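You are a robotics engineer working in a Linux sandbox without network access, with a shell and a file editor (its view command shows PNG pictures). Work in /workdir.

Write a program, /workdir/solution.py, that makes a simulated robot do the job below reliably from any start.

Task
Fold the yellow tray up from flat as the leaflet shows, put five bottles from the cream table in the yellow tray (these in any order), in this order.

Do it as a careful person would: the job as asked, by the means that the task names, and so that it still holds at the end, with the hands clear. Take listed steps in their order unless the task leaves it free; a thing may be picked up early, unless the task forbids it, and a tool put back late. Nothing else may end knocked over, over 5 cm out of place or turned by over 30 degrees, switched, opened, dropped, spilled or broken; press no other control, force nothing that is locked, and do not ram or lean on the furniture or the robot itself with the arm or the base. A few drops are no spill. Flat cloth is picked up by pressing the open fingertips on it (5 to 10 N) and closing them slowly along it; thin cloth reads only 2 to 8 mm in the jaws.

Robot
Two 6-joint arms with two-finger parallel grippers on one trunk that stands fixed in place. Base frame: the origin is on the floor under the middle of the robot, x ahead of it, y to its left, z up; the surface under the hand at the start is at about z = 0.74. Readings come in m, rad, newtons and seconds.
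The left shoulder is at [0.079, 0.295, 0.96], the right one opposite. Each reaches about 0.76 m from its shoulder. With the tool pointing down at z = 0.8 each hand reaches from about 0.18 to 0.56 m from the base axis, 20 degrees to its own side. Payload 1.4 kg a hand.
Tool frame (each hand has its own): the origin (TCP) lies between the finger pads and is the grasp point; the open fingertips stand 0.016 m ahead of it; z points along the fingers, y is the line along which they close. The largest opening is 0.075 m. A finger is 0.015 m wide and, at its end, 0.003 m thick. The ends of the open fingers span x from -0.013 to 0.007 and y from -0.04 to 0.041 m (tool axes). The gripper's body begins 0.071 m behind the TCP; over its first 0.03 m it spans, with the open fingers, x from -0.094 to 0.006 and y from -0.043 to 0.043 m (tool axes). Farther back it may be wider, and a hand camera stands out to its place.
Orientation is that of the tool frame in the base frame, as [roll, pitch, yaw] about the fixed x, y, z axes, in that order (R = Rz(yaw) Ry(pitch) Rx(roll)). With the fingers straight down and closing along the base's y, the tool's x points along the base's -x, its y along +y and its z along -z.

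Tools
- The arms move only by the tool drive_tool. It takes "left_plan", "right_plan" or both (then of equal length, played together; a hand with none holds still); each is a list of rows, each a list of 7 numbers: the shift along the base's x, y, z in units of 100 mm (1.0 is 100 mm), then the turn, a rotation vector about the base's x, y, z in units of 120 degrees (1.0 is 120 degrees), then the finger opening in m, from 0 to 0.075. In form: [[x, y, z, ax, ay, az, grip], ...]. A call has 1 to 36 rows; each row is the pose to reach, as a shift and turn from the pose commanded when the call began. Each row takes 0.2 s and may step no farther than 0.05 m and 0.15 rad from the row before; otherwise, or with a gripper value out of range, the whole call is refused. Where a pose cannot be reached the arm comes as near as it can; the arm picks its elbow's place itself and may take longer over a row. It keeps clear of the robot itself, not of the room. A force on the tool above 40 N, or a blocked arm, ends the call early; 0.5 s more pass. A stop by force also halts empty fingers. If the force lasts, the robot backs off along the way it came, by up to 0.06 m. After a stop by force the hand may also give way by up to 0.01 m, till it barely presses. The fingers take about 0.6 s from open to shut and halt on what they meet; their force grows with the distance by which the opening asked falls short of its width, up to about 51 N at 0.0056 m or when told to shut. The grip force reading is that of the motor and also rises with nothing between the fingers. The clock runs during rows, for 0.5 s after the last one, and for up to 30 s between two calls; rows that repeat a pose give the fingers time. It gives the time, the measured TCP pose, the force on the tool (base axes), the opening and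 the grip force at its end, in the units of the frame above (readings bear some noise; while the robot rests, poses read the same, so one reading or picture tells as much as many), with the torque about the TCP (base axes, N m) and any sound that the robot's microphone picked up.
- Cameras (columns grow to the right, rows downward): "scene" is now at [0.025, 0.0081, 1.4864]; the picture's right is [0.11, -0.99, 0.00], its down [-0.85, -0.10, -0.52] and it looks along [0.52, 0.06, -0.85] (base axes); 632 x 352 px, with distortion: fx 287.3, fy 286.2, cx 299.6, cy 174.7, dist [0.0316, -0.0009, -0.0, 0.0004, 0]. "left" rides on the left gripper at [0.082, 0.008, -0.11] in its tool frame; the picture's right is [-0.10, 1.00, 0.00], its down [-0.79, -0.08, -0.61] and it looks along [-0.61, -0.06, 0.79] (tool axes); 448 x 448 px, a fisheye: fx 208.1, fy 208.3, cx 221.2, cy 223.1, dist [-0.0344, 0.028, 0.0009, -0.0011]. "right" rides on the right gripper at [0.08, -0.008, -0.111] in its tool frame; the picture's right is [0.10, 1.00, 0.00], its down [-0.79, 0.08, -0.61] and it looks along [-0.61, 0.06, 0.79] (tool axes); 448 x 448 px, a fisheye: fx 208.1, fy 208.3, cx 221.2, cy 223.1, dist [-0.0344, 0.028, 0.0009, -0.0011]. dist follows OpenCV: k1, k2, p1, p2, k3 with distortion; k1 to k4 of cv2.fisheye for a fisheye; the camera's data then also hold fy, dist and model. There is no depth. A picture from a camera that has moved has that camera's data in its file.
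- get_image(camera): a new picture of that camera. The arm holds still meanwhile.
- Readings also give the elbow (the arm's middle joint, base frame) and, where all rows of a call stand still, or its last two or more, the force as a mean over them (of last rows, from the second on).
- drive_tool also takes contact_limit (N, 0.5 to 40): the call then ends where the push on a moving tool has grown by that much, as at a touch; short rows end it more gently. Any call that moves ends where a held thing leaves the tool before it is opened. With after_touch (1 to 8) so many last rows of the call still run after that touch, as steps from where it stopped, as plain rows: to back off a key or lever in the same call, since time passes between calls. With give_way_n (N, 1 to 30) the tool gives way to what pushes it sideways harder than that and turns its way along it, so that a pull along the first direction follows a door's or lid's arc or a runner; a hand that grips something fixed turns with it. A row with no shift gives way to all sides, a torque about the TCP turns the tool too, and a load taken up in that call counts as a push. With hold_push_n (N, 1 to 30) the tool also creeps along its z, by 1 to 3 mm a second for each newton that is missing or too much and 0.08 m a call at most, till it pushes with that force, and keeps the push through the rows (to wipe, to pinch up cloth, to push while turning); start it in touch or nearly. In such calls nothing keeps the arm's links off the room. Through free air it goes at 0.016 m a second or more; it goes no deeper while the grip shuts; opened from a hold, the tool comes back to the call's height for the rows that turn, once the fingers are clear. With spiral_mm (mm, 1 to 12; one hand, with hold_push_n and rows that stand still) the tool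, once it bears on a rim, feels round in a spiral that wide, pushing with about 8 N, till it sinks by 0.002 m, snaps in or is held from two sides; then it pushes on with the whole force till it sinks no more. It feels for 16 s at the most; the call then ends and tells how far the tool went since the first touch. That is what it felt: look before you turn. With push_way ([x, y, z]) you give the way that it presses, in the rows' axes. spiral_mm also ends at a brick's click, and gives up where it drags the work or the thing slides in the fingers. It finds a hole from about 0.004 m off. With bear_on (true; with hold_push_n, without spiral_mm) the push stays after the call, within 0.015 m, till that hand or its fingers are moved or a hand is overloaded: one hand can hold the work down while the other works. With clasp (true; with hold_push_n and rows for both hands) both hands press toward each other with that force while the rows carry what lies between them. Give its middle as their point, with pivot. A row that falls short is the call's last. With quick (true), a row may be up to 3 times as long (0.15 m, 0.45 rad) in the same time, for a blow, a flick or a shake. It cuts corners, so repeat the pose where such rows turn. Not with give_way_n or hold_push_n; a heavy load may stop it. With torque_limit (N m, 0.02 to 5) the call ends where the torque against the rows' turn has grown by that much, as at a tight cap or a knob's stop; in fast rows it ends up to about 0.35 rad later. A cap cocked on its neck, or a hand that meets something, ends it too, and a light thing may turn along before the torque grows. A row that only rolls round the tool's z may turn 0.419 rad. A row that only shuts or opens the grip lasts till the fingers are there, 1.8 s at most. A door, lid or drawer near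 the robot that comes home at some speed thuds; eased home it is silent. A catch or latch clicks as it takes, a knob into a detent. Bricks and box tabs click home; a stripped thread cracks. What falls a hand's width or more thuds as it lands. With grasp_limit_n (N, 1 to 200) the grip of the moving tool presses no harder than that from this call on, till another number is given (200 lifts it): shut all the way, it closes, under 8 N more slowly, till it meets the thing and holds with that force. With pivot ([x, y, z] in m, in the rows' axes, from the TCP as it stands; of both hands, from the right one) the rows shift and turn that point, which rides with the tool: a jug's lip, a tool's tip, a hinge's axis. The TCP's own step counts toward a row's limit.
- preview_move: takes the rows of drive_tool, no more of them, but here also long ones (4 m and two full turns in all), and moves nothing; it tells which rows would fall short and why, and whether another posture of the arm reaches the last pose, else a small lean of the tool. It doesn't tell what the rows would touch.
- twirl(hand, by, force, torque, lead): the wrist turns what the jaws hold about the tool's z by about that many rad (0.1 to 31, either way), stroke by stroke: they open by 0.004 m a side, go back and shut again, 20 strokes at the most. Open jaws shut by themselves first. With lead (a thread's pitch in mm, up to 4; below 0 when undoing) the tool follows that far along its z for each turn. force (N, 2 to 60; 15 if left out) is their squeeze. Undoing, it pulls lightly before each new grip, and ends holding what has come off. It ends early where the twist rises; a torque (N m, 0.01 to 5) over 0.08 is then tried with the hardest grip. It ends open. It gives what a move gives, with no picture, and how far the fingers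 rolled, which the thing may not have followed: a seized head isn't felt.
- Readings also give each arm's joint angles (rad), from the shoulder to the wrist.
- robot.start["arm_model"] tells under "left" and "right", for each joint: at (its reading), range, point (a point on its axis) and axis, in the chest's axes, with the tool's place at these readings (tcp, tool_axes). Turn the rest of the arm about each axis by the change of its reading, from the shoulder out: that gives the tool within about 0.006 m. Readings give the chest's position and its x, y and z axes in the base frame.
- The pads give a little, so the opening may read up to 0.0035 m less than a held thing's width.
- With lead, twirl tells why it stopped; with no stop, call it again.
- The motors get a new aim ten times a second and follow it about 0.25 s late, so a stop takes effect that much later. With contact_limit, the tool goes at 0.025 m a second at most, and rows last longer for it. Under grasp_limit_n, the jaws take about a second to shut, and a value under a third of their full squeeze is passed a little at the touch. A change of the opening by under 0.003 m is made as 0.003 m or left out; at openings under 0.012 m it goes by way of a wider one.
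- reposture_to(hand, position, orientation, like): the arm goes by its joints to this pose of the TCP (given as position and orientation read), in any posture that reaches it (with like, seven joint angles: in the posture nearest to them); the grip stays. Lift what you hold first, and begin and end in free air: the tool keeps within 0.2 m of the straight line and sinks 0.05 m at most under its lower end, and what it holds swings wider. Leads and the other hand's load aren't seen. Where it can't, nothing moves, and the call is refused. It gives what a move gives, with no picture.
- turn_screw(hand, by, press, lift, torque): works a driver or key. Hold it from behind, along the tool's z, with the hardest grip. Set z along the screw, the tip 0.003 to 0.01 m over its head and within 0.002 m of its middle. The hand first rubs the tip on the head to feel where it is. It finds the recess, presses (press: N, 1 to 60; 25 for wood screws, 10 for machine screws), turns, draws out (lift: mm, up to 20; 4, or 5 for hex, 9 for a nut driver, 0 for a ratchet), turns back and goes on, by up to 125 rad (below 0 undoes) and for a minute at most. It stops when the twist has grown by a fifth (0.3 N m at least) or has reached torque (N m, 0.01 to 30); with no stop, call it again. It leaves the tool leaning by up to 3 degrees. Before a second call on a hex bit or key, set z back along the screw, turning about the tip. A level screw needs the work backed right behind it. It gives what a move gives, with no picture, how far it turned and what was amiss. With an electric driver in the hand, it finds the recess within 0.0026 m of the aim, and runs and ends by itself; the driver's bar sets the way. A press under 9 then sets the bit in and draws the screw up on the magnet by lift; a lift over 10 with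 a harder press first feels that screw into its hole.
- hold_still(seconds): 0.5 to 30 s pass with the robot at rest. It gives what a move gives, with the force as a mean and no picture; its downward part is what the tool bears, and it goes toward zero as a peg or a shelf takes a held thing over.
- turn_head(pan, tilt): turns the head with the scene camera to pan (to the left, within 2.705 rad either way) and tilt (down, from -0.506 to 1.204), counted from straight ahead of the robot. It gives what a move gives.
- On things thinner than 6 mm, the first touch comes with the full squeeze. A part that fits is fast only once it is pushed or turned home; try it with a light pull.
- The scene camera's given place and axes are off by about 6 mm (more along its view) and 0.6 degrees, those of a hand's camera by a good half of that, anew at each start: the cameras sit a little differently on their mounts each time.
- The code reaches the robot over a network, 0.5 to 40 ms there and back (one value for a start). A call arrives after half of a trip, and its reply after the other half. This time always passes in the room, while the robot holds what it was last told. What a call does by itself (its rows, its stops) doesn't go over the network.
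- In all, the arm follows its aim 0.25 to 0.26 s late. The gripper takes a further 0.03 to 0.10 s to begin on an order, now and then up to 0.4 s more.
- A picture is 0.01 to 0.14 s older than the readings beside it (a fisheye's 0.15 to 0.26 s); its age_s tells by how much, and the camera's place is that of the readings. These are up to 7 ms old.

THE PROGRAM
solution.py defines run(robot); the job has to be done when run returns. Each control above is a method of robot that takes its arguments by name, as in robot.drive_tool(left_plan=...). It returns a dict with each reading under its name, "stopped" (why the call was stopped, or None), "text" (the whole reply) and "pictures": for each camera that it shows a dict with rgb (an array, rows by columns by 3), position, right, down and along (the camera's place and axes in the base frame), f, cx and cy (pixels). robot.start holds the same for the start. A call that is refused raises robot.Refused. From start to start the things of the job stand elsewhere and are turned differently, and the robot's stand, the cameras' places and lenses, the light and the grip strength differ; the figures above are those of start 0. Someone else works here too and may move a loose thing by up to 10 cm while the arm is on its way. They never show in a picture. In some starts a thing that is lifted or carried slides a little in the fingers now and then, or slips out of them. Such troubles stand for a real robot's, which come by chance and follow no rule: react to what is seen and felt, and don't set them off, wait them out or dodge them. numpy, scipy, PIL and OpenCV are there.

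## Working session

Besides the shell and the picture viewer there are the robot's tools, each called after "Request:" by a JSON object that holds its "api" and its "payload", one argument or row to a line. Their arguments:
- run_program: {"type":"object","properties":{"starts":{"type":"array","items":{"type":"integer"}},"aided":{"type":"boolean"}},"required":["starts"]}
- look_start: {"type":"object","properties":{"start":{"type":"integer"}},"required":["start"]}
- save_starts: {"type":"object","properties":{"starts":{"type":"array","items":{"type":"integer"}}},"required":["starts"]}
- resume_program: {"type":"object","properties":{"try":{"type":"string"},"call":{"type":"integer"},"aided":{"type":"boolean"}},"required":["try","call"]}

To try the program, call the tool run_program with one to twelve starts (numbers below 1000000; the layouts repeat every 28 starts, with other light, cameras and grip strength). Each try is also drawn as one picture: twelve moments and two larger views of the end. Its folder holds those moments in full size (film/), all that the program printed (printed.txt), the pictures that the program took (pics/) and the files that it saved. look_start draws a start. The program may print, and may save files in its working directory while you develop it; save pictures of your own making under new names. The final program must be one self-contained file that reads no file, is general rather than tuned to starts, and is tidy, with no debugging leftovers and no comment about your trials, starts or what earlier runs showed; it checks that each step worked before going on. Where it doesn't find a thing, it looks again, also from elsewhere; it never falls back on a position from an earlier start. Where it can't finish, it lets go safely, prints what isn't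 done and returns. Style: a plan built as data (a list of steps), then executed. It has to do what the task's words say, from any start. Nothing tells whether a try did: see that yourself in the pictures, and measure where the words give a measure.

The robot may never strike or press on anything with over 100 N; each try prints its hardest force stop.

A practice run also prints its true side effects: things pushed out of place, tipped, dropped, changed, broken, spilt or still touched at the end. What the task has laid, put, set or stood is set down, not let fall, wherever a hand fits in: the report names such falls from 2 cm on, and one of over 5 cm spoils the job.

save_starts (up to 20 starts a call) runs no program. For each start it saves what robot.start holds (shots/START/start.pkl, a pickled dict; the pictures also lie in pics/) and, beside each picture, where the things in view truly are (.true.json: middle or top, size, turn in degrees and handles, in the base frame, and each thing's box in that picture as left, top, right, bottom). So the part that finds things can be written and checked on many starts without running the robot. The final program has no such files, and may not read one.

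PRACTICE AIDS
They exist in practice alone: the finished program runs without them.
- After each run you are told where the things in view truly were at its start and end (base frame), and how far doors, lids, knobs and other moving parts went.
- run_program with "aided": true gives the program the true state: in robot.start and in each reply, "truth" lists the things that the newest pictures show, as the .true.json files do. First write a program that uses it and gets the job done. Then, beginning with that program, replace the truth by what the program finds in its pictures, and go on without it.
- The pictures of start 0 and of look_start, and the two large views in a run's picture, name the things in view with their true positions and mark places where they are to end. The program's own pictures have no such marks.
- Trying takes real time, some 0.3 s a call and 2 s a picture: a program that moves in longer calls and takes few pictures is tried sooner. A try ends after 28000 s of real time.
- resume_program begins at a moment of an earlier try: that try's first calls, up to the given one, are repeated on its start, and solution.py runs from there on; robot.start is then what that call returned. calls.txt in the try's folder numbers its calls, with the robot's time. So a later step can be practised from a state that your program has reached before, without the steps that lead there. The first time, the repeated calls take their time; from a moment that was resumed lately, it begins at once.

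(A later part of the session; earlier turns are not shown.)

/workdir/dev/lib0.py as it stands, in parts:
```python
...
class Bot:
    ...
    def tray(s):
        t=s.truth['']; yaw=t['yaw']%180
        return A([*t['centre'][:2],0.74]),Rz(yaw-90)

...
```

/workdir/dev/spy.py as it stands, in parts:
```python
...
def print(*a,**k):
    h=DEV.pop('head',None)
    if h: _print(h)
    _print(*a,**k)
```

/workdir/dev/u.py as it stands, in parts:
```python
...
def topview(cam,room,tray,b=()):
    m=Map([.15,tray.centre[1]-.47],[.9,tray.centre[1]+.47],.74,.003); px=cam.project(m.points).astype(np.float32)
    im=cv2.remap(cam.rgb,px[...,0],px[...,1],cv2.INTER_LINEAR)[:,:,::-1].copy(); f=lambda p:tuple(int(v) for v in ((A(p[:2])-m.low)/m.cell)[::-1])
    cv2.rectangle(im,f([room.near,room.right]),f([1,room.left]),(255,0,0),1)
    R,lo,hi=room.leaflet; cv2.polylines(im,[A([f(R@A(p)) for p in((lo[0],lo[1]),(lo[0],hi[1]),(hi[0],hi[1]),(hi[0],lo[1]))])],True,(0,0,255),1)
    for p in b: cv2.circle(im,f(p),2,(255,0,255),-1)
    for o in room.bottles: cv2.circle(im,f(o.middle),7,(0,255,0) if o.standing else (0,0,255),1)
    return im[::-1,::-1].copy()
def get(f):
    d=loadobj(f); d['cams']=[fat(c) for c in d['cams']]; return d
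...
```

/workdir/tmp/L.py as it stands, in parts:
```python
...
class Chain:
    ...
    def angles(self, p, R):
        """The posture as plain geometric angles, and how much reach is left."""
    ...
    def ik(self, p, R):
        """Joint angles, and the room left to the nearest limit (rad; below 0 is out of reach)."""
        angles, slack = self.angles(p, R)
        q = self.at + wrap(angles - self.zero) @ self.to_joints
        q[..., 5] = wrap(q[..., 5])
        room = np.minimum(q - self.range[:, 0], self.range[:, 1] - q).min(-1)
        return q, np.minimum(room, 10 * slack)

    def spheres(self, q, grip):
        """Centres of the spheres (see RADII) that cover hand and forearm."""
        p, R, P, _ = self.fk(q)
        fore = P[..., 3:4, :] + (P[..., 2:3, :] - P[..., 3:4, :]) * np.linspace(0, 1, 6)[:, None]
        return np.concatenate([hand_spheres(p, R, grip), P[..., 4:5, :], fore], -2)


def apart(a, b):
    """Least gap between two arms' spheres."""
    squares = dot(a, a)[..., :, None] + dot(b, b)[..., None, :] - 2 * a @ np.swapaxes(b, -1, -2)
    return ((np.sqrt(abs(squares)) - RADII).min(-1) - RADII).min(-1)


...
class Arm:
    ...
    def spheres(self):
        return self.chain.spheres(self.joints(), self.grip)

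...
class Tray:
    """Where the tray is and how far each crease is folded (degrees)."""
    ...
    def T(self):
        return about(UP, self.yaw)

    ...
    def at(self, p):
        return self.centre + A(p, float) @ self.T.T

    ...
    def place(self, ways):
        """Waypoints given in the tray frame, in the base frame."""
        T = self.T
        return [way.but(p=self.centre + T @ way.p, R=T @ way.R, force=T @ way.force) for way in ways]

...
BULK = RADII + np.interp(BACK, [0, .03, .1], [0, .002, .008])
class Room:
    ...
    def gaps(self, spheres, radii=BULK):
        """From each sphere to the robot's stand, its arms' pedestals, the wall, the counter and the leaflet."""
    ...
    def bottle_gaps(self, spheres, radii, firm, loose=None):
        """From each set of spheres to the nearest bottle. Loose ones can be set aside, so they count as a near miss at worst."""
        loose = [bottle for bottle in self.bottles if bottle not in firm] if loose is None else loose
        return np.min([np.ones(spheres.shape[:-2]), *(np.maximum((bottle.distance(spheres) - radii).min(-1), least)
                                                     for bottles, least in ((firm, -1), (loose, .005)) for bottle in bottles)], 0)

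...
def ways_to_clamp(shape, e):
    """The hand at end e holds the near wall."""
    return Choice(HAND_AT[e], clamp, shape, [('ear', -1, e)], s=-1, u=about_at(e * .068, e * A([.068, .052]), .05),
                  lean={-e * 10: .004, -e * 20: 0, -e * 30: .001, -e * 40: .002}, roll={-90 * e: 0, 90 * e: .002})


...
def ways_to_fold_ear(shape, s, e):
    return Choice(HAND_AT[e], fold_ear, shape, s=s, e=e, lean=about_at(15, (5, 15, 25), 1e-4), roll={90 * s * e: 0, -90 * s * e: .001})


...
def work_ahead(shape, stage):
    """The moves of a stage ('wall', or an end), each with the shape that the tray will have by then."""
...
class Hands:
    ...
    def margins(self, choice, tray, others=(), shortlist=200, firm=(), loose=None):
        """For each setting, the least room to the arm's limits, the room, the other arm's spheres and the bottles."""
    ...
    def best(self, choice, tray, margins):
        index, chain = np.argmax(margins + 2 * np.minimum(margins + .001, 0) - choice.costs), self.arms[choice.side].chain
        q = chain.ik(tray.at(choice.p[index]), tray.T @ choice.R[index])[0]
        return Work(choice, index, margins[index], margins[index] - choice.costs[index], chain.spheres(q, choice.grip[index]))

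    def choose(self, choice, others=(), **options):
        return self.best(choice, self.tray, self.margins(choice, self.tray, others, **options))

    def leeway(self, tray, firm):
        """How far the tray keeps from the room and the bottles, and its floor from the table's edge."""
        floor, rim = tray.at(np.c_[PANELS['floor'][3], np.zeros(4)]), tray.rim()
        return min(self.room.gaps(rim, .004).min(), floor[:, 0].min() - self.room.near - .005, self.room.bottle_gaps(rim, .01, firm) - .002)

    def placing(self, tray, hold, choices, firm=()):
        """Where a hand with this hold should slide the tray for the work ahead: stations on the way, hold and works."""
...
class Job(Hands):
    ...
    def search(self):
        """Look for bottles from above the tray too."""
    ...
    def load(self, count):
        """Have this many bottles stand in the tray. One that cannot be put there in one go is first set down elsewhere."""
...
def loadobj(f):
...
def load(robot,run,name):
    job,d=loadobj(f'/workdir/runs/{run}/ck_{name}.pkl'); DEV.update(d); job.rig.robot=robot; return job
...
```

View /workdir/runs/091_start54/film.png

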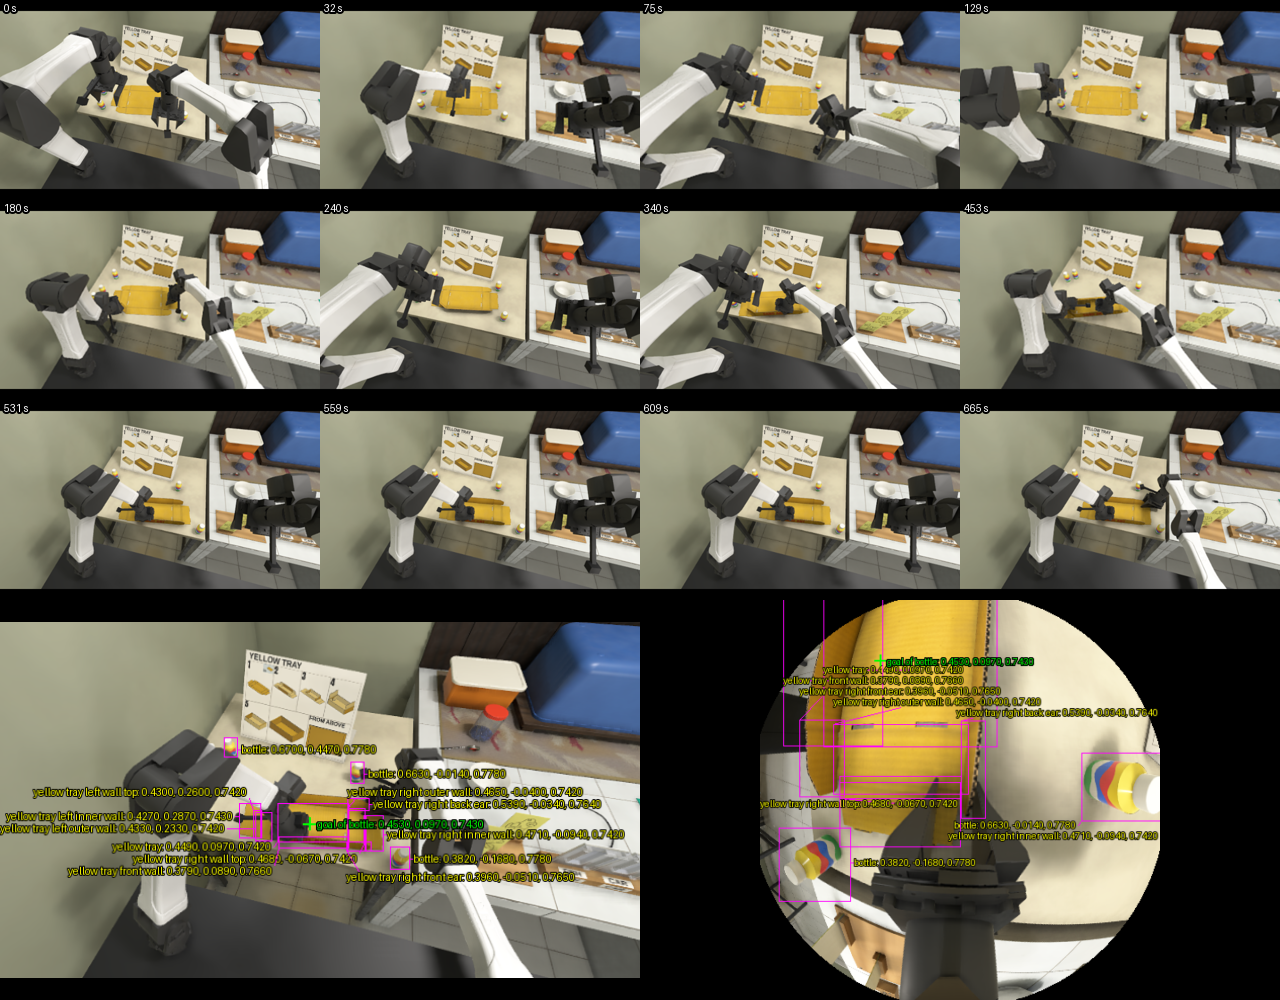

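```bash
cd /workdir; cat dev/u.py; sed -n 1,168p src/g_room.py | grep -n "class Room" -A62
```

```text
import sys,pickle,json,glob,os
exec(open('/workdir/tmp/L.py').read())
def lay(n):
    st=pickle.load(open(f'/workdir/shots/{n}/start.pkl','rb')); th={}
    for f in glob.glob(f'/workdir/shots/{n}/pics/*.true.json'):
        d=json.load(open(f)); d=d if isinstance(d,list) else d['things']
        for t in d: th[(t['name'],tuple(np.round(t['centre'],2)) if t['name']=='bottle' else 0)]=t
    t=th['yellow tray',0]; tray=Tray([*t['centre'][:2],.74],t['yaw']%180-90)
    return st,tray,A([t['centre'] for k,t in th.items() if k[0]=='bottle']),th
def tile(ims,cols,sc=1):
    while len(ims)%cols: ims.append(ims[0]*0)
    im=np.vstack([np.hstack(ims[i:i+cols]) for i in range(0,len(ims),cols)]); cv2.imwrite('/workdir/tmp/m.png',cv2.resize(im,None,fx=sc,fy=sc,interpolation=cv2.INTER_AREA))
def topview(cam,room,tray,b=()):
    m=Map([.15,tray.centre[1]-.47],[.9,tray.centre[1]+.47],.74,.003); px=cam.project(m.points).astype(np.float32)
    im=cv2.remap(cam.rgb,px[...,0],px[...,1],cv2.INTER_LINEAR)[:,:,::-1].copy(); f=lambda p:tuple(int(v) for v in ((A(p[:2])-m.low)/m.cell)[::-1])
    cv2.rectangle(im,f([room.near,room.right]),f([1,room.left]),(255,0,0),1)
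    R,lo,hi=room.leaflet; cv2.polylines(im,[A([f(R@A(p)) for p in((lo[0],lo[1]),(lo[0],hi[1]),(hi[0],hi[1]),(hi[0],lo[1]))])],True,(0,0,255),1)
    for p in b: cv2.circle(im,f(p),2,(255,0,255),-1)
    for o in room.bottles: cv2.circle(im,f(o.middle),7,(0,255,0) if o.standing else (0,0,255),1)
    return im[::-1,::-1].copy()
def get(f):
    d=loadobj(f); d['cams']=[fat(c) for c in d['cams']]; return d
def overlay(cam,tray,r=3,dots=True):
    im=cam.rgb[:,:,::-1].copy(); k=1; o=0
    if not cam.fisheye:
        x0,y0=np.clip(cam.project(tray.centre).astype(int)-100,0,[432,152]); im=cv2.resize(im[y0:y0+200,x0:x0+200],(448,448),interpolation=cv2.INTER_CUBIC); k=448/200; o=A([x0,y0])-.5+.5/k
    e=Edges(cam,tray.frames(),r)
    if dots:
        for p,f,off in zip(e.pixels,e.found,e.off): cv2.circle(im,tuple(((p-o)*k*16).astype(int).tolist()),16,(255,0,0) if f and abs(off)<1.5 else (0,0,255),-1,shift=4)
    return im
class Fake:
    def __init__(s,st): s.start=st
def runs(pat='*'): return sorted(glob.glob(f'/workdir/runs/{pat}'),key=lambda s:(int(os.path.basename(s).split('_')[0]),s))
76:class Room:
77-    """The table's edges, the leaflet and the bottles, as the cameras show them."""
78-
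79-    def __init__(self, tray):
80-        """Until it is surveyed, the room is taken to be as tight as the blank allows."""
81-        x, y, self.z = tray.centre
82-        self.near, self.left, self.right, self.bottles = x - .1, max(y + .34, .39), y - .34, []
83-        self.leaflet = np.eye(2), A([x + .14, y - .3, 0]), A([x + .4, y + .3, self.z + .28])
84-
85-    def gaps(self, spheres, radii=BULK):
86-        """From each sphere to the robot's stand, its arms' pedestals, the wall, the counter and the leaflet."""
87-        axes, low, high = self.leaflet
88-        turned = np.concatenate([spheres[..., :2] @ axes, spheres[..., 2:]], -1)
89-        mirrored = np.where([0, 1, 0], abs(spheres), spheres)
90-        return np.min([box_distance(spheres, [-1, -1, 0], [.158, 1, .865]), self.left - spheres[..., 1],
91-                       box_distance(mirrored, [.079, .295, 0], [.079, .295, .96]) - .06,
92-                       box_distance(spheres, [self.near + .02, -2, 0], [2, self.right - .03, self.z + .13]),
93-                       box_distance(turned, low, high)], 0) - radii
94-
95-    def bottle_gaps(self, spheres, radii, firm, loose=None):
96-        """From each set of spheres to the nearest bottle. Loose ones can be set aside, so they count as a near miss at worst."""
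97-        loose = [bottle for bottle in self.bottles if bottle not in firm] if loose is None else loose
98-        return np.min([np.ones(spheres.shape[:-2]), *(np.maximum((bottle.distance(spheres) - radii).min(-1), least)
99-                                                     for bottles, least in ((firm, -1), (loose, .005)) for bottle in bottles)], 0)
100-
101-    def find_edges(self, cameras, tray):
102-        grid = Map(tray.centre[:2] - [.35, .6], tray.centre[:2] + [.2, .6], self.z, .004)
103-        lights, (x, y, _) = [], tray.centre
104-        for camera in cameras:
105-            pixels = camera.project(grid.points)
106-            useless = (sample(camera.arms, pixels, 1, 0) > 0) | (grown(sample(camera.card, pixels) > .5, 2) > 0)
107-            lights.append(np.where(useless, np.nan, np.log(sample(camera.light, pixels) + 10)))
108-        self.near = self.edge(lights[0][::-1, abs(grid.y - y) < .3], grid.x[::-1], x - .08)
109-        band = (grid.x > self.near + .01) & (grid.x < self.near + .25)
110-        self.left = self.edge(lights[1][band].T, grid.y, y + .25)
111-        self.right = self.edge(lights[0][band].T[::-1], grid.y[::-1], y - .25)
112-
113-    @staticmethod
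114-    def edge(light, places, begin):
115-        """The first place from begin on where most of a band of the table turns dark."""
116-        drop = np.ma.masked_invalid(light[:-4] - light[4:])
117-        drop = np.ma.median(drop, axis=1).filled(0) * (drop.count(axis=1) >= 5)
118-        for i in range(np.argmin(abs(places - begin)), len(drop) - 4):
119-            if drop[i] > .12:
120-                return places[i + 2 + np.argmax(drop[i:i + 4])]
121-        raise Trouble('an edge of the table was not found')
122-
123-    def find_leaflet(self, camera, tray):
124-        """The leaflet's foot is the strongest straight line a little short of its yellow drawings."""
125-        grid = Map([tray.centre[0] + .1, self.right], [tray.centre[0] + .55, self.left + .1], self.z, .004)
126-        drawn = (sample(camera.card, camera.project(grid.points)) > .3) & (grown(grid.draw(tray.outlines()), 4) == 0)
127-        for bottle in self.bottles:
128-            drawn &= bottle.distance(camera.p + (grid.points - camera.p) * (1 - .05 / (camera.p[2] - self.z))) > .02
129-        points = grid.points[cv2.morphologyEx(drawn.astype(np.uint8), cv2.MORPH_OPEN, np.ones((3, 3), np.uint8)) > 0]
130-        if len(points) < 200:
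131-            raise Trouble('the leaflet was not found')
132-        lines = []
133-        for yaw in range(-36, 37, 2):
134-            axes = about(UP, yaw)
135-            local = points @ axes
136-            front = np.percentile(local[:, 0], 1)
137-            strip = Map([front - .1, -.13], [front - .004, .13], self.z, .003)
138-            places = (strip.points + Y * local[local[:, 0] < front + .1, 1].mean()) @ axes.T
```

```bash
cd /workdir; cat > tmp/a.py <<'E'
exec(open('/workdir/dev/u.py').read())
class R:
    class Refused(Exception): pass
for run,x,ck in(('091_start54','196','5'),('091_start24','175','5'),('091_start24','157','5')):
    j=load(R(),run,ck); d=loadobj(f'runs/{run}/x_{x}.pkl'); j.tray=d['tray']; j.room=d['room']; j.arms=j.rig.arms=d['arms']
    r=j.room; print(run,x,'room near %.3f left %.3f right %.3f'%(r.near,r.left,r.right),'tray',j.tray.centre,j.tray.yaw, [b.foot[:2].round(2) for b in r.bottles])
    ch=ways_to_fold_ear(j.tray.angles,1,-1); chain=j.arms['right'].chain
    q,room=chain.ik(j.tray.at(ch.p),j.tray.T@ch.R); sp=chain.spheres(q,ch.grip); o=j.arms['left'].spheres()
    for i,s in enumerate(ch.settings):
        g=r.gaps(sp[i]); k=np.unravel_index(g.argmin(),g.shape)
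        print('  ',s['lean'],s['roll'],'lim %.3f own %.3f room %.3f arm %.3f bottles %.3f'%(room[i].min()/10,ch.own[i],g.min(),apart(sp[i],o).min(),r.bottle_gaps(sp[i],BULK,r.bottles).min()),k,sp[i][k].round(3), 'near pose: room %.3f arm %.3f'%(g[0].min(),apart(sp[i][0],o)))
E
python3 tmp/a.py; grep -n "BULK\b" src/*.py | head -3; grep -n "^BACK\|^FINGERS" src/*.py
```

```text
091_start54 196 room near 0.330 left 0.573 right -0.215 tray [0.4296 0.0902 0.74  ] 6.0 [array([0.41, 0.48]), array([ 0.37, -0.18]), array([ 0.65, -0.03]), array([0.63, 0.48]), array([0.67, 0.44])]
   5 -90 lim -0.012 own 0.042 room 0.073 arm 0.051 bottles 0.040 (np.int64(3), np.int64(44)) [ 0.521 -0.144  0.857] near pose: room 0.079 arm 0.129
   5 90 lim -0.040 own 0.042 room 0.054 arm 0.023 bottles 0.046 (np.int64(1), np.int64(53)) [ 0.539 -0.159  0.889] near pose: room 0.073 arm 0.111
   15 -90 lim 0.000 own 0.038 room 0.059 arm 0.063 bottles 0.038 (np.int64(3), np.int64(44)) [ 0.522 -0.158  0.84 ] near pose: room 0.065 arm 0.154
   15 90 lim -0.025 own 0.044 room 0.041 arm 0.039 bottles 0.041 (np.int64(1), np.int64(53)) [ 0.554 -0.17   0.873] near pose: room 0.055 arm 0.128
   25 -90 lim 0.009 own 0.034 room 0.042 arm 0.081 bottles 0.038 (np.int64(3), np.int64(54)) [ 0.589 -0.16   0.92 ] near pose: room 0.051 arm 0.176
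   25 90 lim -0.011 own 0.042 room 0.028 arm 0.053 bottles 0.039 (np.int64(4), np.int64(53)) [ 0.552 -0.183  0.854] near pose: room 0.037 arm 0.145
091_start24 175 room near 0.342 left 0.520 right -0.272 tray [0.4506 0.1338 0.74  ] -5.750869477229823 [array([ 0.41, -0.19]), array([ 0.53, -0.21]), array([0.39, 0.39]), array([0.67, 0.34]), array([0.63, 0.41])]
   5 -90 lim -0.021 own 0.044 room 0.093 arm 0.064 bottles 0.056 (np.int64(0), np.int64(54)) [ 0.573 -0.074  1.004] near pose: room 0.093 arm 0.154
   5 90 lim -0.058 own 0.044 room 0.123 arm 0.042 bottles 0.058 (np.int64(14), np.int64(60)) [ 0.275 -0.117  0.992] near pose: room 0.131 arm 0.131
   15 -90 lim -0.018 own 0.038 room 0.100 arm 0.080 bottles 0.037 (np.int64(0), np.int64(54)) [ 0.571 -0.106  0.994] near pose: room 0.100 arm 0.175
   15 90 lim -0.026 own 0.045 room 0.102 arm 0.052 bottles 0.040 (np.int64(1), np.int64(54)) [ 0.57  -0.02   0.962] near pose: room 0.109 arm 0.145
   25 -90 lim -0.016 own 0.033 room 0.112 arm 0.100 bottles 0.022 (np.int64(1), np.int64(54)) [ 0.568 -0.135  0.924] near pose: room 0.112 arm 0.197
   25 90 lim 0.005 own 0.042 room 0.093 arm 0.063 bottles 0.016 (np.int64(0), np.int64(54)) [ 0.574 -0.051  1.018] near pose: room 0.093 arm 0.162
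091_start24 157 room near 0.342 left 0.520 right -0.272 tray [0.442  0.1378 0.74  ] -5.9999999999999964 [array([ 0.41, -0.19]), array([0.39, 0.39]), array([ 0.53, -0.21]), array([0.67, 0.34]), array([0.63, 0.4 ])]
   5 -90 lim -0.023 own 0.044 room 0.103 arm 0.052 bottles 0.059 (np.int64(0), np.int64(54)) [ 0.564 -0.07   1.005] near pose: room 0.103 arm 0.143
   5 90 lim -0.053 own 0.044 room 0.121 arm 0.034 bottles 0.063 (np.int64(14), np.int64(60)) [ 0.272 -0.114  0.992] near pose: room 0.136 arm 0.123
   15 -90 lim -0.020 own 0.038 room 0.109 arm 0.069 bottles 0.039 (np.int64(0), np.int64(54)) [ 0.561 -0.101  0.995] near pose: room 0.109 arm 0.164
   15 90 lim -0.021 own 0.045 room 0.107 arm 0.042 bottles 0.045 (np.int64(1), np.int64(54)) [ 0.566 -0.013  0.963] near pose: room 0.115 arm 0.138
   25 -90 lim -0.018 own 0.033 room 0.120 arm 0.089 bottles 0.025 (np.int64(1), np.int64(54)) [ 0.558 -0.13   0.924] near pose: room 0.120 arm 0.187
   25 90 lim 0.010 own 0.042 room 0.103 arm 0.054 bottles 0.019 (np.int64(0), np.int64(54)) [ 0.564 -0.046  1.018] near pose: room 0.103 arm 0.154
src/g_room.py:73:BULK = RADII + np.interp(BACK, [0, .03, .1], [0, .002, .008])
src/g_room.py:85:    def gaps(self, spheres, radii=BULK):
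src/h_moves.py:247:        gaps = (hand[..., 2] - BULK[:HAND])[..., BACK[:HAND] > .02].min(-1)
src/g_room.py:71:FINGERS = 2 * len(FINGER)
src/g_room.py:72:BACK = np.r_[np.tile(.016 - FINGER[:, 2], 2), np.full(len(RADII) - FINGERS, .1)]    # how far behind the fingertips
```

```bash
cd /workdir; ls runs/091_start54/film runs/091_start24/film | tr '\n' ' '; cat runs/091_start54/printed.txt | head; grep -n "note: \(197\|199\|216\|218\|220\|237\)" -A1 runs/091_start54/out.txt | cut -c1-330 | head -20; sed -n 172,180p runs/091_start24/calls.txt
```

```text
runs/091_start24/film: 00_0s.png 01_46s.png 02_103s.png 03_160s.png 04_237s.png 05_354s.png 06_446s.png 07_543s.png 08_611s.png 09_711s.png 10_861s.png 11_989s.png  runs/091_start54/film: 00_0s.png 01_32s.png 02_75s.png 03_129s.png 04_180s.png 05_240s.png 06_340s.png 07_453s.png 08_531s.png 09_559s.png 10_609s.png 11_665s.png 137:   note: 197 ['stopped in row 36 (right hand): the force on the tool passed its limit at 40 N (the readings are from after the stop); the commanded pose is now the measured one']
138-!! TROUBLE 6 call 197 the right arm was stopped: stopped in row 36 (right hand): the force on the tool passed its limit at 40 N (the readings are from after the stop); the commanded pose is now the measured one | w+=78 e++=92 w-=90 e-+=88 | w+=78 w-=88 e++=86 e-+=87 e+-=-1
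139:   note: 199 ['stopped in row 9 (right hand): the force on the tool passed its limit at 40 N (the readings are from after the stop); the commanded pose is now the measured one']
140-  fit 207 OK [[169, 158], [130, 116], [128, 121]] moved [14.6  0.6] -0.7  | w-=53
--
150:   note: 216 ['stopped in row 36 (right hand): the force on the tool passed its limit at 40 N (the readings are from after the stop); the commanded pose is now the measured one']
151-!! TROUBLE 6 call 216 the right arm was stopped: stopped in row 36 (right hand): the force on the tool passed its limit at 40 N (the readings are from after the stop); the commanded pose is now the measured one | w+=78 e++=92 w-=90 e-+=88 | w+=78 w-=86 e++=86 e-+=87 o+=1
152:   note: 218 ['stopped in row 1 (right hand): the force on the tool passed its limit at 40 N (the readings are from after the stop); the commanded pose is now the measured one']
153:   note: 220 ['stopped in row 9 (right hand): the force on the tool passed its limit at 40 N (the readings are from after the stop); the commanded pose is now the measured one']
154-  fit 228 OK [[169, 158], [130, 118], [128, 121]] moved [16.1  0.6] -0.4  | w-=53
--
164:   note: 237 ['stopped in row 35 (right hand): the force on the tool passed its limit at 40 N (the readings are from after the stop); the commanded pose is now the measured one']
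165-!! TROUBLE 6 call 237 the right arm was stopped: stopped in row 35 (right hand): the force on the tool passed its limit at 40 N (the readings are from after the stop); the commanded pose is now the measured one | w+=78 e++=92 w-=90 e-+=88 | w+=78 w-=87 e++=86 e-+=87 o+=1
172 510.7 s get_image
173 510.8 s get_image
174 518.1 s drive_tool
175 518.1 s get_image
176 522.3 s drive_tool
177 524.6 s drive_tool
178 525.3 s reposture_to
179 527.8 s drive_tool
180 534.7 s drive_tool
```

```bash
cd /workdir; python3 -c "
import cv2
a=cv2.imread('runs/091_start54/film/11_665s.png'); print(a.shape)
b=cv2.imread('runs/091_start24/film/07_543s.png')
import numpy as np
h,w=a.shape[:2]
cv2.imwrite('tmp/m.png',cv2.resize(a[int(h*.2):int(h*.9),int(w*.4):int(w*.9)],None,fx=3 if w<700 else 1.5,fy=3 if w<700 else 1.5,interpolation=cv2.INTER_CUBIC))"; ls runs/091_start24/pics | sed -n 150,200p | grep png | tr '\n' ' '
```

```text
(400, 640, 3)
188_right.png 192_scene.png 193_left.png 194_right.png 196_left.png 201_scene.png 202_right.png 204_right.png 214_scene.png 215_left.png 216_right.png 218_left.png 223_scene.png 224_right.png 226_right.png 229_right.png 230_scene.png 232_right.png 235_right.png 236_scene.png 238_right.png 244_right.png 245_scene.png 249_scene.png 250_left.png 251_right.png 
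```

View /workdir/tmp/m.png

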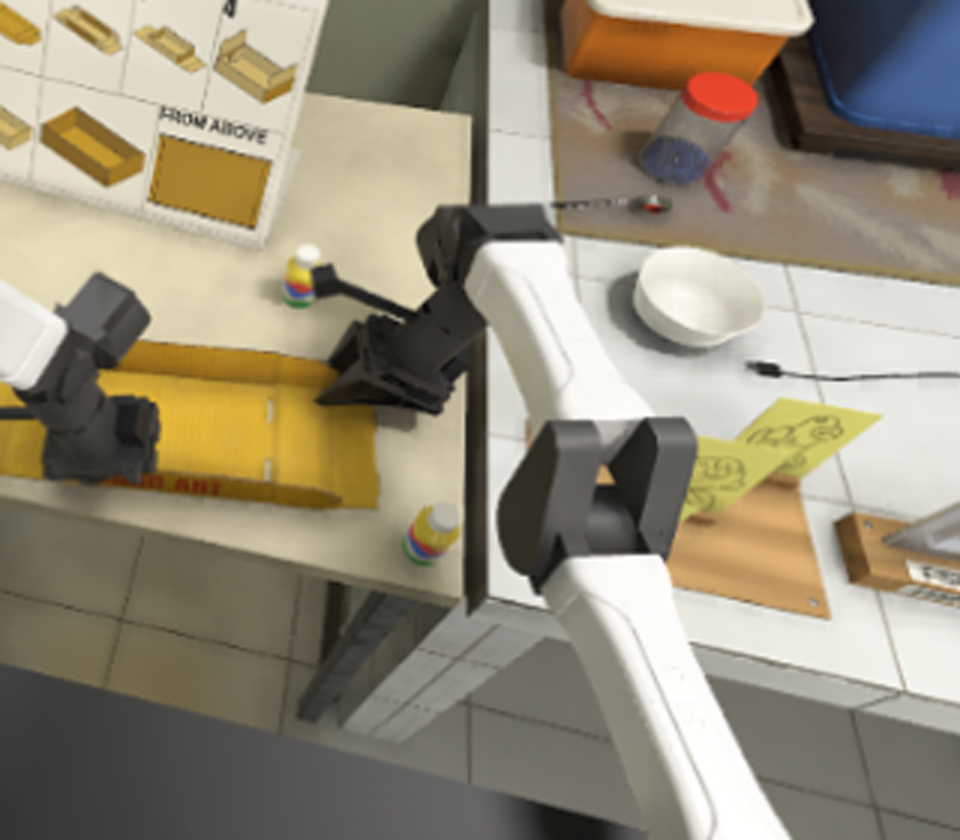

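```bash
cd /workdir; cat > tmp/a.py <<'E'
exec(open('/workdir/dev/u.py').read())
class R:
    class Refused(Exception): pass
for run,x,ck,lean,roll,dx in(('091_start54','196','5',25,-90,.0077),('091_start24','175','5',25,90,.004),('091_start24','157','5',25,90,.0098)):
    j=load(R(),run,ck); d=loadobj(f'runs/{run}/x_{x}.pkl'); j.tray=d['tray']; j.room=d['room']; j.arms=j.rig.arms=d['arms']
    j.tray.centre=j.tray.centre+X*dx
    ch=ways_to_fold_ear(j.tray.angles,1,-1); chain=j.arms['right'].chain
    i=[k for k,s in enumerate(ch.settings) if s['lean']==lean and s['roll']==roll][0]
    q,room=chain.ik(j.tray.at(ch.p[i]),j.tray.T@ch.R[i]); sl=chain.angles(j.tray.at(ch.p[i]),j.tray.T@ch.R[i])[1]
    print(run,x,j.arms['right'].offset,j.arms['right'].error); 
    for k in (0,1,5,13,14,18): print('  ',k,q[k].round(2),'room %.3f slack %.3f'%(room[k],sl[k]))
print(chain.range.T,chain.links)
E
python3 tmp/a.py
```

```text
091_start54 196 [-0.0025  0.0186 -0.0011  0.0732  0.0554 -0.0601] [0.0003 0.0002 0.0011]
   0 [0.25 1.32 0.41 1.34 1.14 1.73] room 0.019 slack 0.002
   1 [0.25 1.34 0.6  1.14 1.14 1.73] room 0.081 slack 0.008
   5 [0.27 1.15 0.97 0.94 1.14 1.75] room 0.307 slack 0.034
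   13 [0.4  1.2  0.87 0.93 1.15 1.9 ] room 0.164 slack 0.025
   14 [0.43 1.14 1.01 0.85 1.16 1.93] room 0.134 slack 0.037
   18 [0.35 1.01 0.99 1.02 1.15 1.84] room 0.223 slack 0.036
091_start24 175 [-0.0071  0.0115  0.0014  0.0547  0.079  -0.0167] [ 0.0007 -0.0003 -0.0017]
   0 [ 0.45  1.23  0.44  1.23  1.2  -0.98] room 0.027 slack 0.003
   1 [ 0.45  1.22  0.69  0.99  1.2  -0.98] room 0.127 slack 0.013
   5 [ 0.47  1.1   0.93  0.86  1.21 -0.95] room 0.307 slack 0.031
   13 [ 0.59  1.38  0.38  1.1   1.24 -0.83] room 0.012 slack 0.001
   14 [ 0.62  1.37  0.39  1.08  1.25 -0.8 ] room 0.014 slack 0.001
   18 [ 0.55  1.06  0.77  1.04  1.23 -0.87] room 0.181 slack 0.018
091_start24 157 [-0.0071  0.0115  0.0014  0.0547  0.079  -0.0167] [ 0.0007 -0.0003 -0.0017]
   0 [ 0.46  1.2   0.51  1.19  1.21 -0.96] room 0.047 slack 0.005
   1 [ 0.46  1.2   0.72  0.97  1.21 -0.96] room 0.148 slack 0.015
   5 [ 0.48  1.09  0.96  0.85  1.21 -0.94] room 0.327 slack 0.033
   13 [ 0.6   1.35  0.43  1.07  1.24 -0.82] room 0.022 slack 0.002
   14 [ 0.63  1.35  0.43  1.06  1.25 -0.79] room 0.022 slack 0.002
   18 [ 0.56  1.05  0.79  1.02  1.23 -0.86] room 0.194 slack 0.019
[[-2.5831 -1.5359  0.0349 -1.5359  0.0349 -2.0595]
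 [ 3.0194  2.0595  3.0543  1.5359  3.1067  2.0595]] [np.float64(0.2640435012160088), np.float64(0.25217512276828896), np.float64(0.07399266565937414)]
```

```bash
cd /workdir; python3 - <<'E'
import re,glob,numpy as np
rows=[];rows2=[]
for d in glob.glob('runs/091_*')+glob.glob('runs/084_*'):
    L=open(d+'/out.txt').read().split('\n'); 
    for i,l in enumerate(L):
        m=re.match(r'  place \((\S+) (\S+) (\S+)\) -> \((\S+) (\S+) (\S+)\)',l)
        if m and i+5<len(L) and 'clamp' in L[i+1] and 'fit' in L[i+2] and 'go' in L[i+3] and 'go' in L[i+4]:
            moved=m.groups()[:3]!=m.groups()[3:]
            lag=[float(v) for v in re.search(r'lag \[(.*?)\]',L[i+4])[1].split()]
            for k in (5,6):
                f=re.search(r'fit \d+ OK.*moved \[(.*?)\] (\S+)',L[i+k])
                if f: (rows if k==5 else rows2).append([lag[0],*map(float,f[1].split()),float(f[2]),'left' in L[i+1]]); break
for r in (rows,rows2):
    r=np.array(r)
    for s in (0,1): x=r[r[:,4]==s]; print(len(x),x.mean(0).round(1),x.std(0).round(1))
E
```

```text
23 [-9.4  9.2  1.4 -0.6  0. ] [1.5 2.6 3.6 0.8 0. ]
25 [-13.3   9.2  -2.9   0.5   1. ] [2.4 3.  2.5 0.8 0. ]
20 [-9.9 -7.2  2.7  0.   0. ] [1.7 2.  3.9 0.6 0. ]
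33 [-14.7  -8.2  -1.4   0.6   1. ] [2.3 2.6 4.5 0.4 0. ]
```

```bash
cd /workdir; cat > tmp/a.py <<'E'
exec(open('/workdir/dev/u.py').read())
class R:
    class Refused(Exception): pass
j=load(R(),'091_start27','1'); r=j.room; print('room near %.3f left %.3f right %.3f'%(r.near,r.left,r.right),r.leaflet,j.tray.centre,j.tray.yaw)
hold=ways_to_clamp(j.tray.angles,-1); ahead=work_ahead(j.tray.angles,'wall')
print('hold',j.margins(hold,j.tray).max())
for x in (.46,.48,.50,.52):
  for y in (.02,.06,.1,.14):
    print(x,y,' | '.join('%3d %3d '%(j.leeway(t,())*1000,j.margins(hold,t).max()*1000)+' '.join('%3d'%max(-99,j.margins(c,t,shortlist=6).max()*1000) for c in ahead) for t in [Tray([x,y,.74],yaw,j.tray.angles) for yaw in (-6,6,18,30)]))
d=get('runs/091_start27/x_079.pkl'); cv2.imwrite('tmp/m.png',np.hstack([cv2.resize(topview(d['cams'][0],r,j.tray),None,fx=1.4,fy=1.4)[:350],d['cams'][0].rgb[:350,:,::-1]]))
E
python3 tmp/a.py
```

```text
room near 0.381 left 0.428 right -0.360 (array([[ 0.9781, -0.2079],
       [ 0.2079,  0.9781]]), array([ 0.8226, -0.3217,  0.    ]), array([0.9806, 0.1249, 1.02  ])) [0.5201 0.0195 0.74  ] -14.937992328778439
hold 0.008
0.46 0.02  -6   8   5   8   0   8 |  -6   8   5   8   5   8 | -26   8  -2   5   5   8 | -42   8 -22   5   5   5
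0.46 0.06  -6   8   5   5   0   5 |  -6   8   5   5   5   5 | -26   8   3   5   5   5 | -42   8 -12   5   5   5
0.46 0.1  -6   8   5   5   0   5 |  -6   8   5   5   5   5 | -26   8   5   5   2   5 | -42   8  -2   5 -19   5
0.46 0.14  -6   8   5   5   0   5 |  -6   8   5   5 -15   5 | -26   8   5   8 -37  -7 | -42   8   0   5 -57 -23
0.48 0.02   3   8  -8   8  -5   1 |   3   8   5   8   5   8 |  -6   8  -2   8   5   8 | -22   8 -22   5   5   5
0.48 0.06   3   8  -6   5  -3   4 |   3   8   5   5   5   6 |  -6   8   4   5   5   5 | -22   8 -12   5   5   5
0.48 0.1   3   8  -7   5  -6   3 |   3   8   5   5   5   5 |  -6   8   5   5   5   5 | -22   8  -2   5 -14   5
0.48 0.14   3   8  -7   5 -11   0 |   3   8   5   5 -15   5 |  -6   8   5   5 -37  -7 | -22   8   1   5 -57 -19
0.5 0.02   3   8 -28   8 -11  -1 |   3   8   5   8   0   8 |   3   8  -2   8   5   8 |  -2   8 -21   5   5   8
0.5 0.06   3   8 -26   5 -11  -1 |   3   8   5   5   0   5 |   3   8   5   5   5   5 |  -2   8 -12   5   5   5
0.5 0.1   3   8 -25   5 -11  -1 |   3   8   5   5   0   5 |   3   8   5   5   5   5 |  -2   8  -2   5  -7   5
0.5 0.14   3   8 -22   5 -11  -1 |   3   8   5   5 -15   5 |   3   8   5   5 -32  -5 |  -2   1   1   5 -51 -19
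0.52 0.02   7   8 -48   7 -21 -13 |   3   8  -2   8  -1   7 |   3   8  -2   8   5   8 |   3   8 -21   5   5   8
0.52 0.06   3   8 -46   5 -20 -10 |   3   8  -2   5   0   5 |   3   8   5   5   5   6 |   3   8 -12   5   5   5
0.52 0.1   3   8 -45   5 -23 -10 |   3   8  -2   5   0   5 |   3   8   5   5   5   5 |   3   2  -2   5   0   5
0.52 0.14   3   8 -42   5 -28 -14 |   3   8  -5   5 -15   5 |   3   8   5   5 -32  -4 |   3 -15   1   5 -44 -15
```

View /workdir/tmp/m.png

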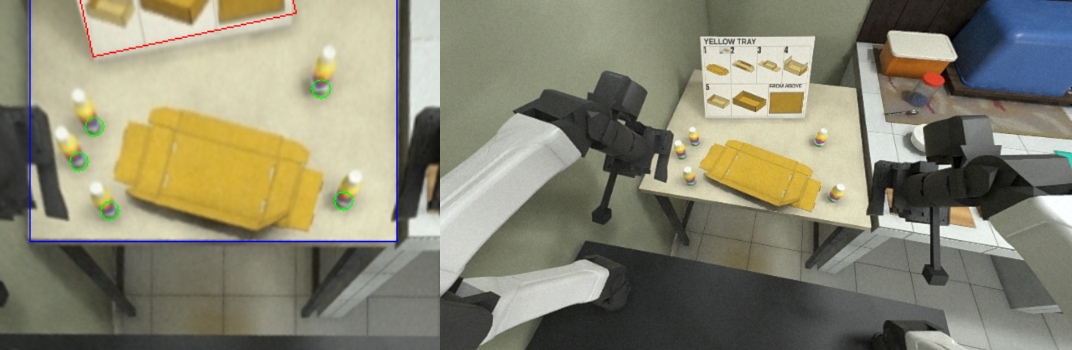

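```bash
cd /workdir; cat > tmp/a.py <<'E'
exec(open('/workdir/dev/u.py').read())
class R:
    class Refused(Exception): pass
j=load(R(),'091_start27','1'); r=j.room
hold=ways_to_clamp(j.tray.angles,-1); ahead=work_ahead(j.tray.angles,'wall')
w=j.choose(hold); print(w.margin,w.setting,j.margins(hold,j.tray).round(3))
st,g,ws=j.placing(j.tray,hold,ahead); print(st[-1].centre,st[-1].yaw,g.margin,[w.margin for w in ws])
h2=ways_to_clamp(j.tray.angles,1); print(j.margins(h2,j.tray).round(3))
tray=j.tray; place=Tray([.481,.015,.74],6,tray.angles)
stations=[Tray(tray.centre + (place.centre - tray.centre) * f, tray.yaw + (place.yaw - tray.yaw) * f, tray.angles) for f in np.linspace(0, 1, 6)]
for s in stations: print(j.leeway(s,()),j.margins(hold,s).round(3))
for c in ahead: w=j.best(c,place,j.margins(c,place,shortlist=6)); print(w.margin,w.merit)
E
python3 tmp/a.py
```

```text
0.008 {'s': -1, 'u': np.float64(-0.068), 'lean': 20, 'roll': 90} [ 0.008 -0.035  0.008 -0.032  0.008 -0.031  0.    -0.032  0.008 -0.038  0.008 -0.035 -0.003 -0.034 -0.003 -0.036]
[0.5213 0.0852 0.74  ] 29.999999999999996 -0.0063084206283092505 [np.float64(-0.0063084206283092505), np.float64(0.005), np.float64(0.0008853841423988318), np.float64(-0.0003844332098960901)]
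[ 0.008 -0.009  0.005 -0.011  0.004 -0.025 -0.    -0.026  0.008 -0.007  0.008 -0.011 -0.002 -0.027 -0.015 -0.027]
0.020910355813570793 [ 0.008 -0.035  0.008 -0.032  0.008 -0.031  0.    -0.032  0.008 -0.038  0.008 -0.035 -0.003 -0.034 -0.003 -0.036]
0.014998985393193507 [ 0.008 -0.026  0.008 -0.022  0.008 -0.02   0.    -0.028  0.008 -0.029  0.008 -0.025 -0.003 -0.027 -0.003 -0.025]
0.003 [ 0.008 -0.016  0.008 -0.019  0.008 -0.016  0.    -0.028  0.008 -0.019  0.008 -0.017 -0.003 -0.027 -0.003 -0.024]
0.003 [ 0.008 -0.009  0.008 -0.019  0.008 -0.016  0.    -0.028  0.008 -0.011  0.008 -0.017 -0.003 -0.027 -0.003 -0.024]
0.003 [ 0.008 -0.009  0.008 -0.019  0.008 -0.016  0.    -0.028  0.008 -0.011  0.008 -0.017 -0.003 -0.027 -0.003 -0.024]
0.003 [ 0.008 -0.009  0.008 -0.019  0.008 -0.016  0.    -0.028  0.008 -0.011  0.008 -0.017 -0.003 -0.027 -0.003 -0.024]
0.0045447286367416365 0.0024447286367416366
0.007668063751418375 0.007668063751418375
0.005 -0.01605
0.008 -0.00995
```

```bash
cd /workdir; grep -n "merit" src/*.py; cat > tmp/a.py <<'E'
exec(open('/workdir/dev/u.py').read())
class R:
    class Refused(Exception): pass
j=load(R(),'091_start27','1'); r=j.room
hold=ways_to_clamp(j.tray.angles,-1); ahead=work_ahead(j.tray.angles,'wall')
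for x in (.47,.49,.51):
  for y in (.02,.06,.1):
    print(x,y,' | '.join('%3d '%(j.leeway(t,())*1000)+' '.join('%3d/%3d'%(max(-99,w.margin*1000),w.setting.get('top',0)) for w in [j.best(c,t,j.margins(c,t,shortlist=6)) for c in ahead]) for t in [Tray([x,y,.74],yaw,j.tray.angles) for yaw in (6,18,24,30)]))
E
python3 tmp/a.py
```

```text
src/h_moves.py:260:    """A chosen way to do a move: its margin to everything fixed, its merit, and the spheres that the arm sweeps."""
src/h_moves.py:262:    def __init__(self, choice, index, margin, merit, spheres):
src/h_moves.py:264:        self.margin, self.merit, self.spheres = margin, merit, spheres
src/i_job.py:210:        room, start, merit, best = self.room, self.leeway(tray, firm), -1, ([tray], None, [])
src/i_job.py:217:            if holding.max() - least - cost <= merit + .0015:
src/i_job.py:221:                if margin - cost <= merit:
src/i_job.py:224:                margin, cost = min(margin, works[-1].margin), cost + works[-1].margin - works[-1].merit
src/i_job.py:225:            if margin - cost > merit:
src/i_job.py:230:                if grip.merit - cost > merit and min(self.leeway(station, firm) for station in stations) >= min(start, 0) - .002:
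src/i_job.py:231:                    merit, best = grip.merit - cost, (stations, grip, works)
src/j_steps.py:209:                plans.append((min(work.merit for work in works) + .003 * (shape['ear', -1, e] > 11), e, works))
src/j_steps.py:422:            if plans[-1][0].merit > min(ENOUGH - .003 - choice.costs.min(), .003) and plans[-1][0].margin > .004:
src/j_steps.py:424:        return max((plan for plan in plans if plan[0].margin > -.004), key=lambda plan: plan[0].merit, default=None)
0.47 0.02   3   4/143   8/  0   4/ 35   8/ 60 | -16  -2/140   7/  0   5/ 45   8/ 70 | -25 -11/146   5/  0   5/ 50   1/ 90 | -32 -22/146   5/  0   5/ 60   5/ 80
0.47 0.06   3   4/143   5/  0   5/ 35   5/ 60 | -16   3/143   5/  0   5/ 45   0/ 85 | -25  -2/140   5/  0   5/ 50   1/ 90 | -32 -14/146   5/  0   5/ 60   5/ 80
0.47 0.1   3   4/143   5/  0   5/ 35   5/ 60 | -16   4/143   5/  0   0/ 50   0/ 85 | -25   2/143   5/  0  -4/ 40   1/ 90 | -32  -2/140   5/  0 -14/ 45   5/ 80
0.49 0.02   3   4/143   8/  0   5/ 30   8/ 55 |   3  -2/140   8/  0   5/ 40   8/ 65 |  -5 -10/146   5/  0   5/ 45   8/ 70 | -12 -21/146   5/  0   5/ 55   2/ 85
0.49 0.06   3   4/143   5/  0   5/ 30   6/ 55 |   3   3/143   5/  0   5/ 40   5/ 65 |  -5  -2/140   5/  0   5/ 45   0/ 85 | -12 -13/146   5/  0   5/ 55   4/ 80
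0.49 0.1   3   4/143   5/  0   5/ 30  -4/ 80 |   3   4/143   5/  0   0/ 45   5/ 65 |  -5   2/143   5/  0  -4/ 40   0/ 85 | -12  -2/140   5/  0 -14/ 45   1/ 90
0.51 0.02   3   1/143   8/  0   0/ 30   8/ 50 |   3  -3/146   8/  0   5/ 35   8/ 60 |   3 -10/146   8/  0   5/ 40   8/ 65 |   3 -21/146   5/  0   5/ 50   1/ 90
0.51 0.06   3   3/143   5/  0   0/ 30  -1/ 60 |   3   3/143   5/  0   5/ 35  -2/ 85 |   3  -2/140   5/  0   5/ 40   0/ 85 |   3 -12/146   5/  0   5/ 50   1/ 90
0.51 0.1   3   3/143   5/  0   0/ 30   0/ 60 |   3   4/143   5/  0   5/ 35  -2/ 85 |   3   3/143   5/  0   1/ 35   0/ 85 |   3  -2/140   5/  0  -7/ 40   1/ 90
```

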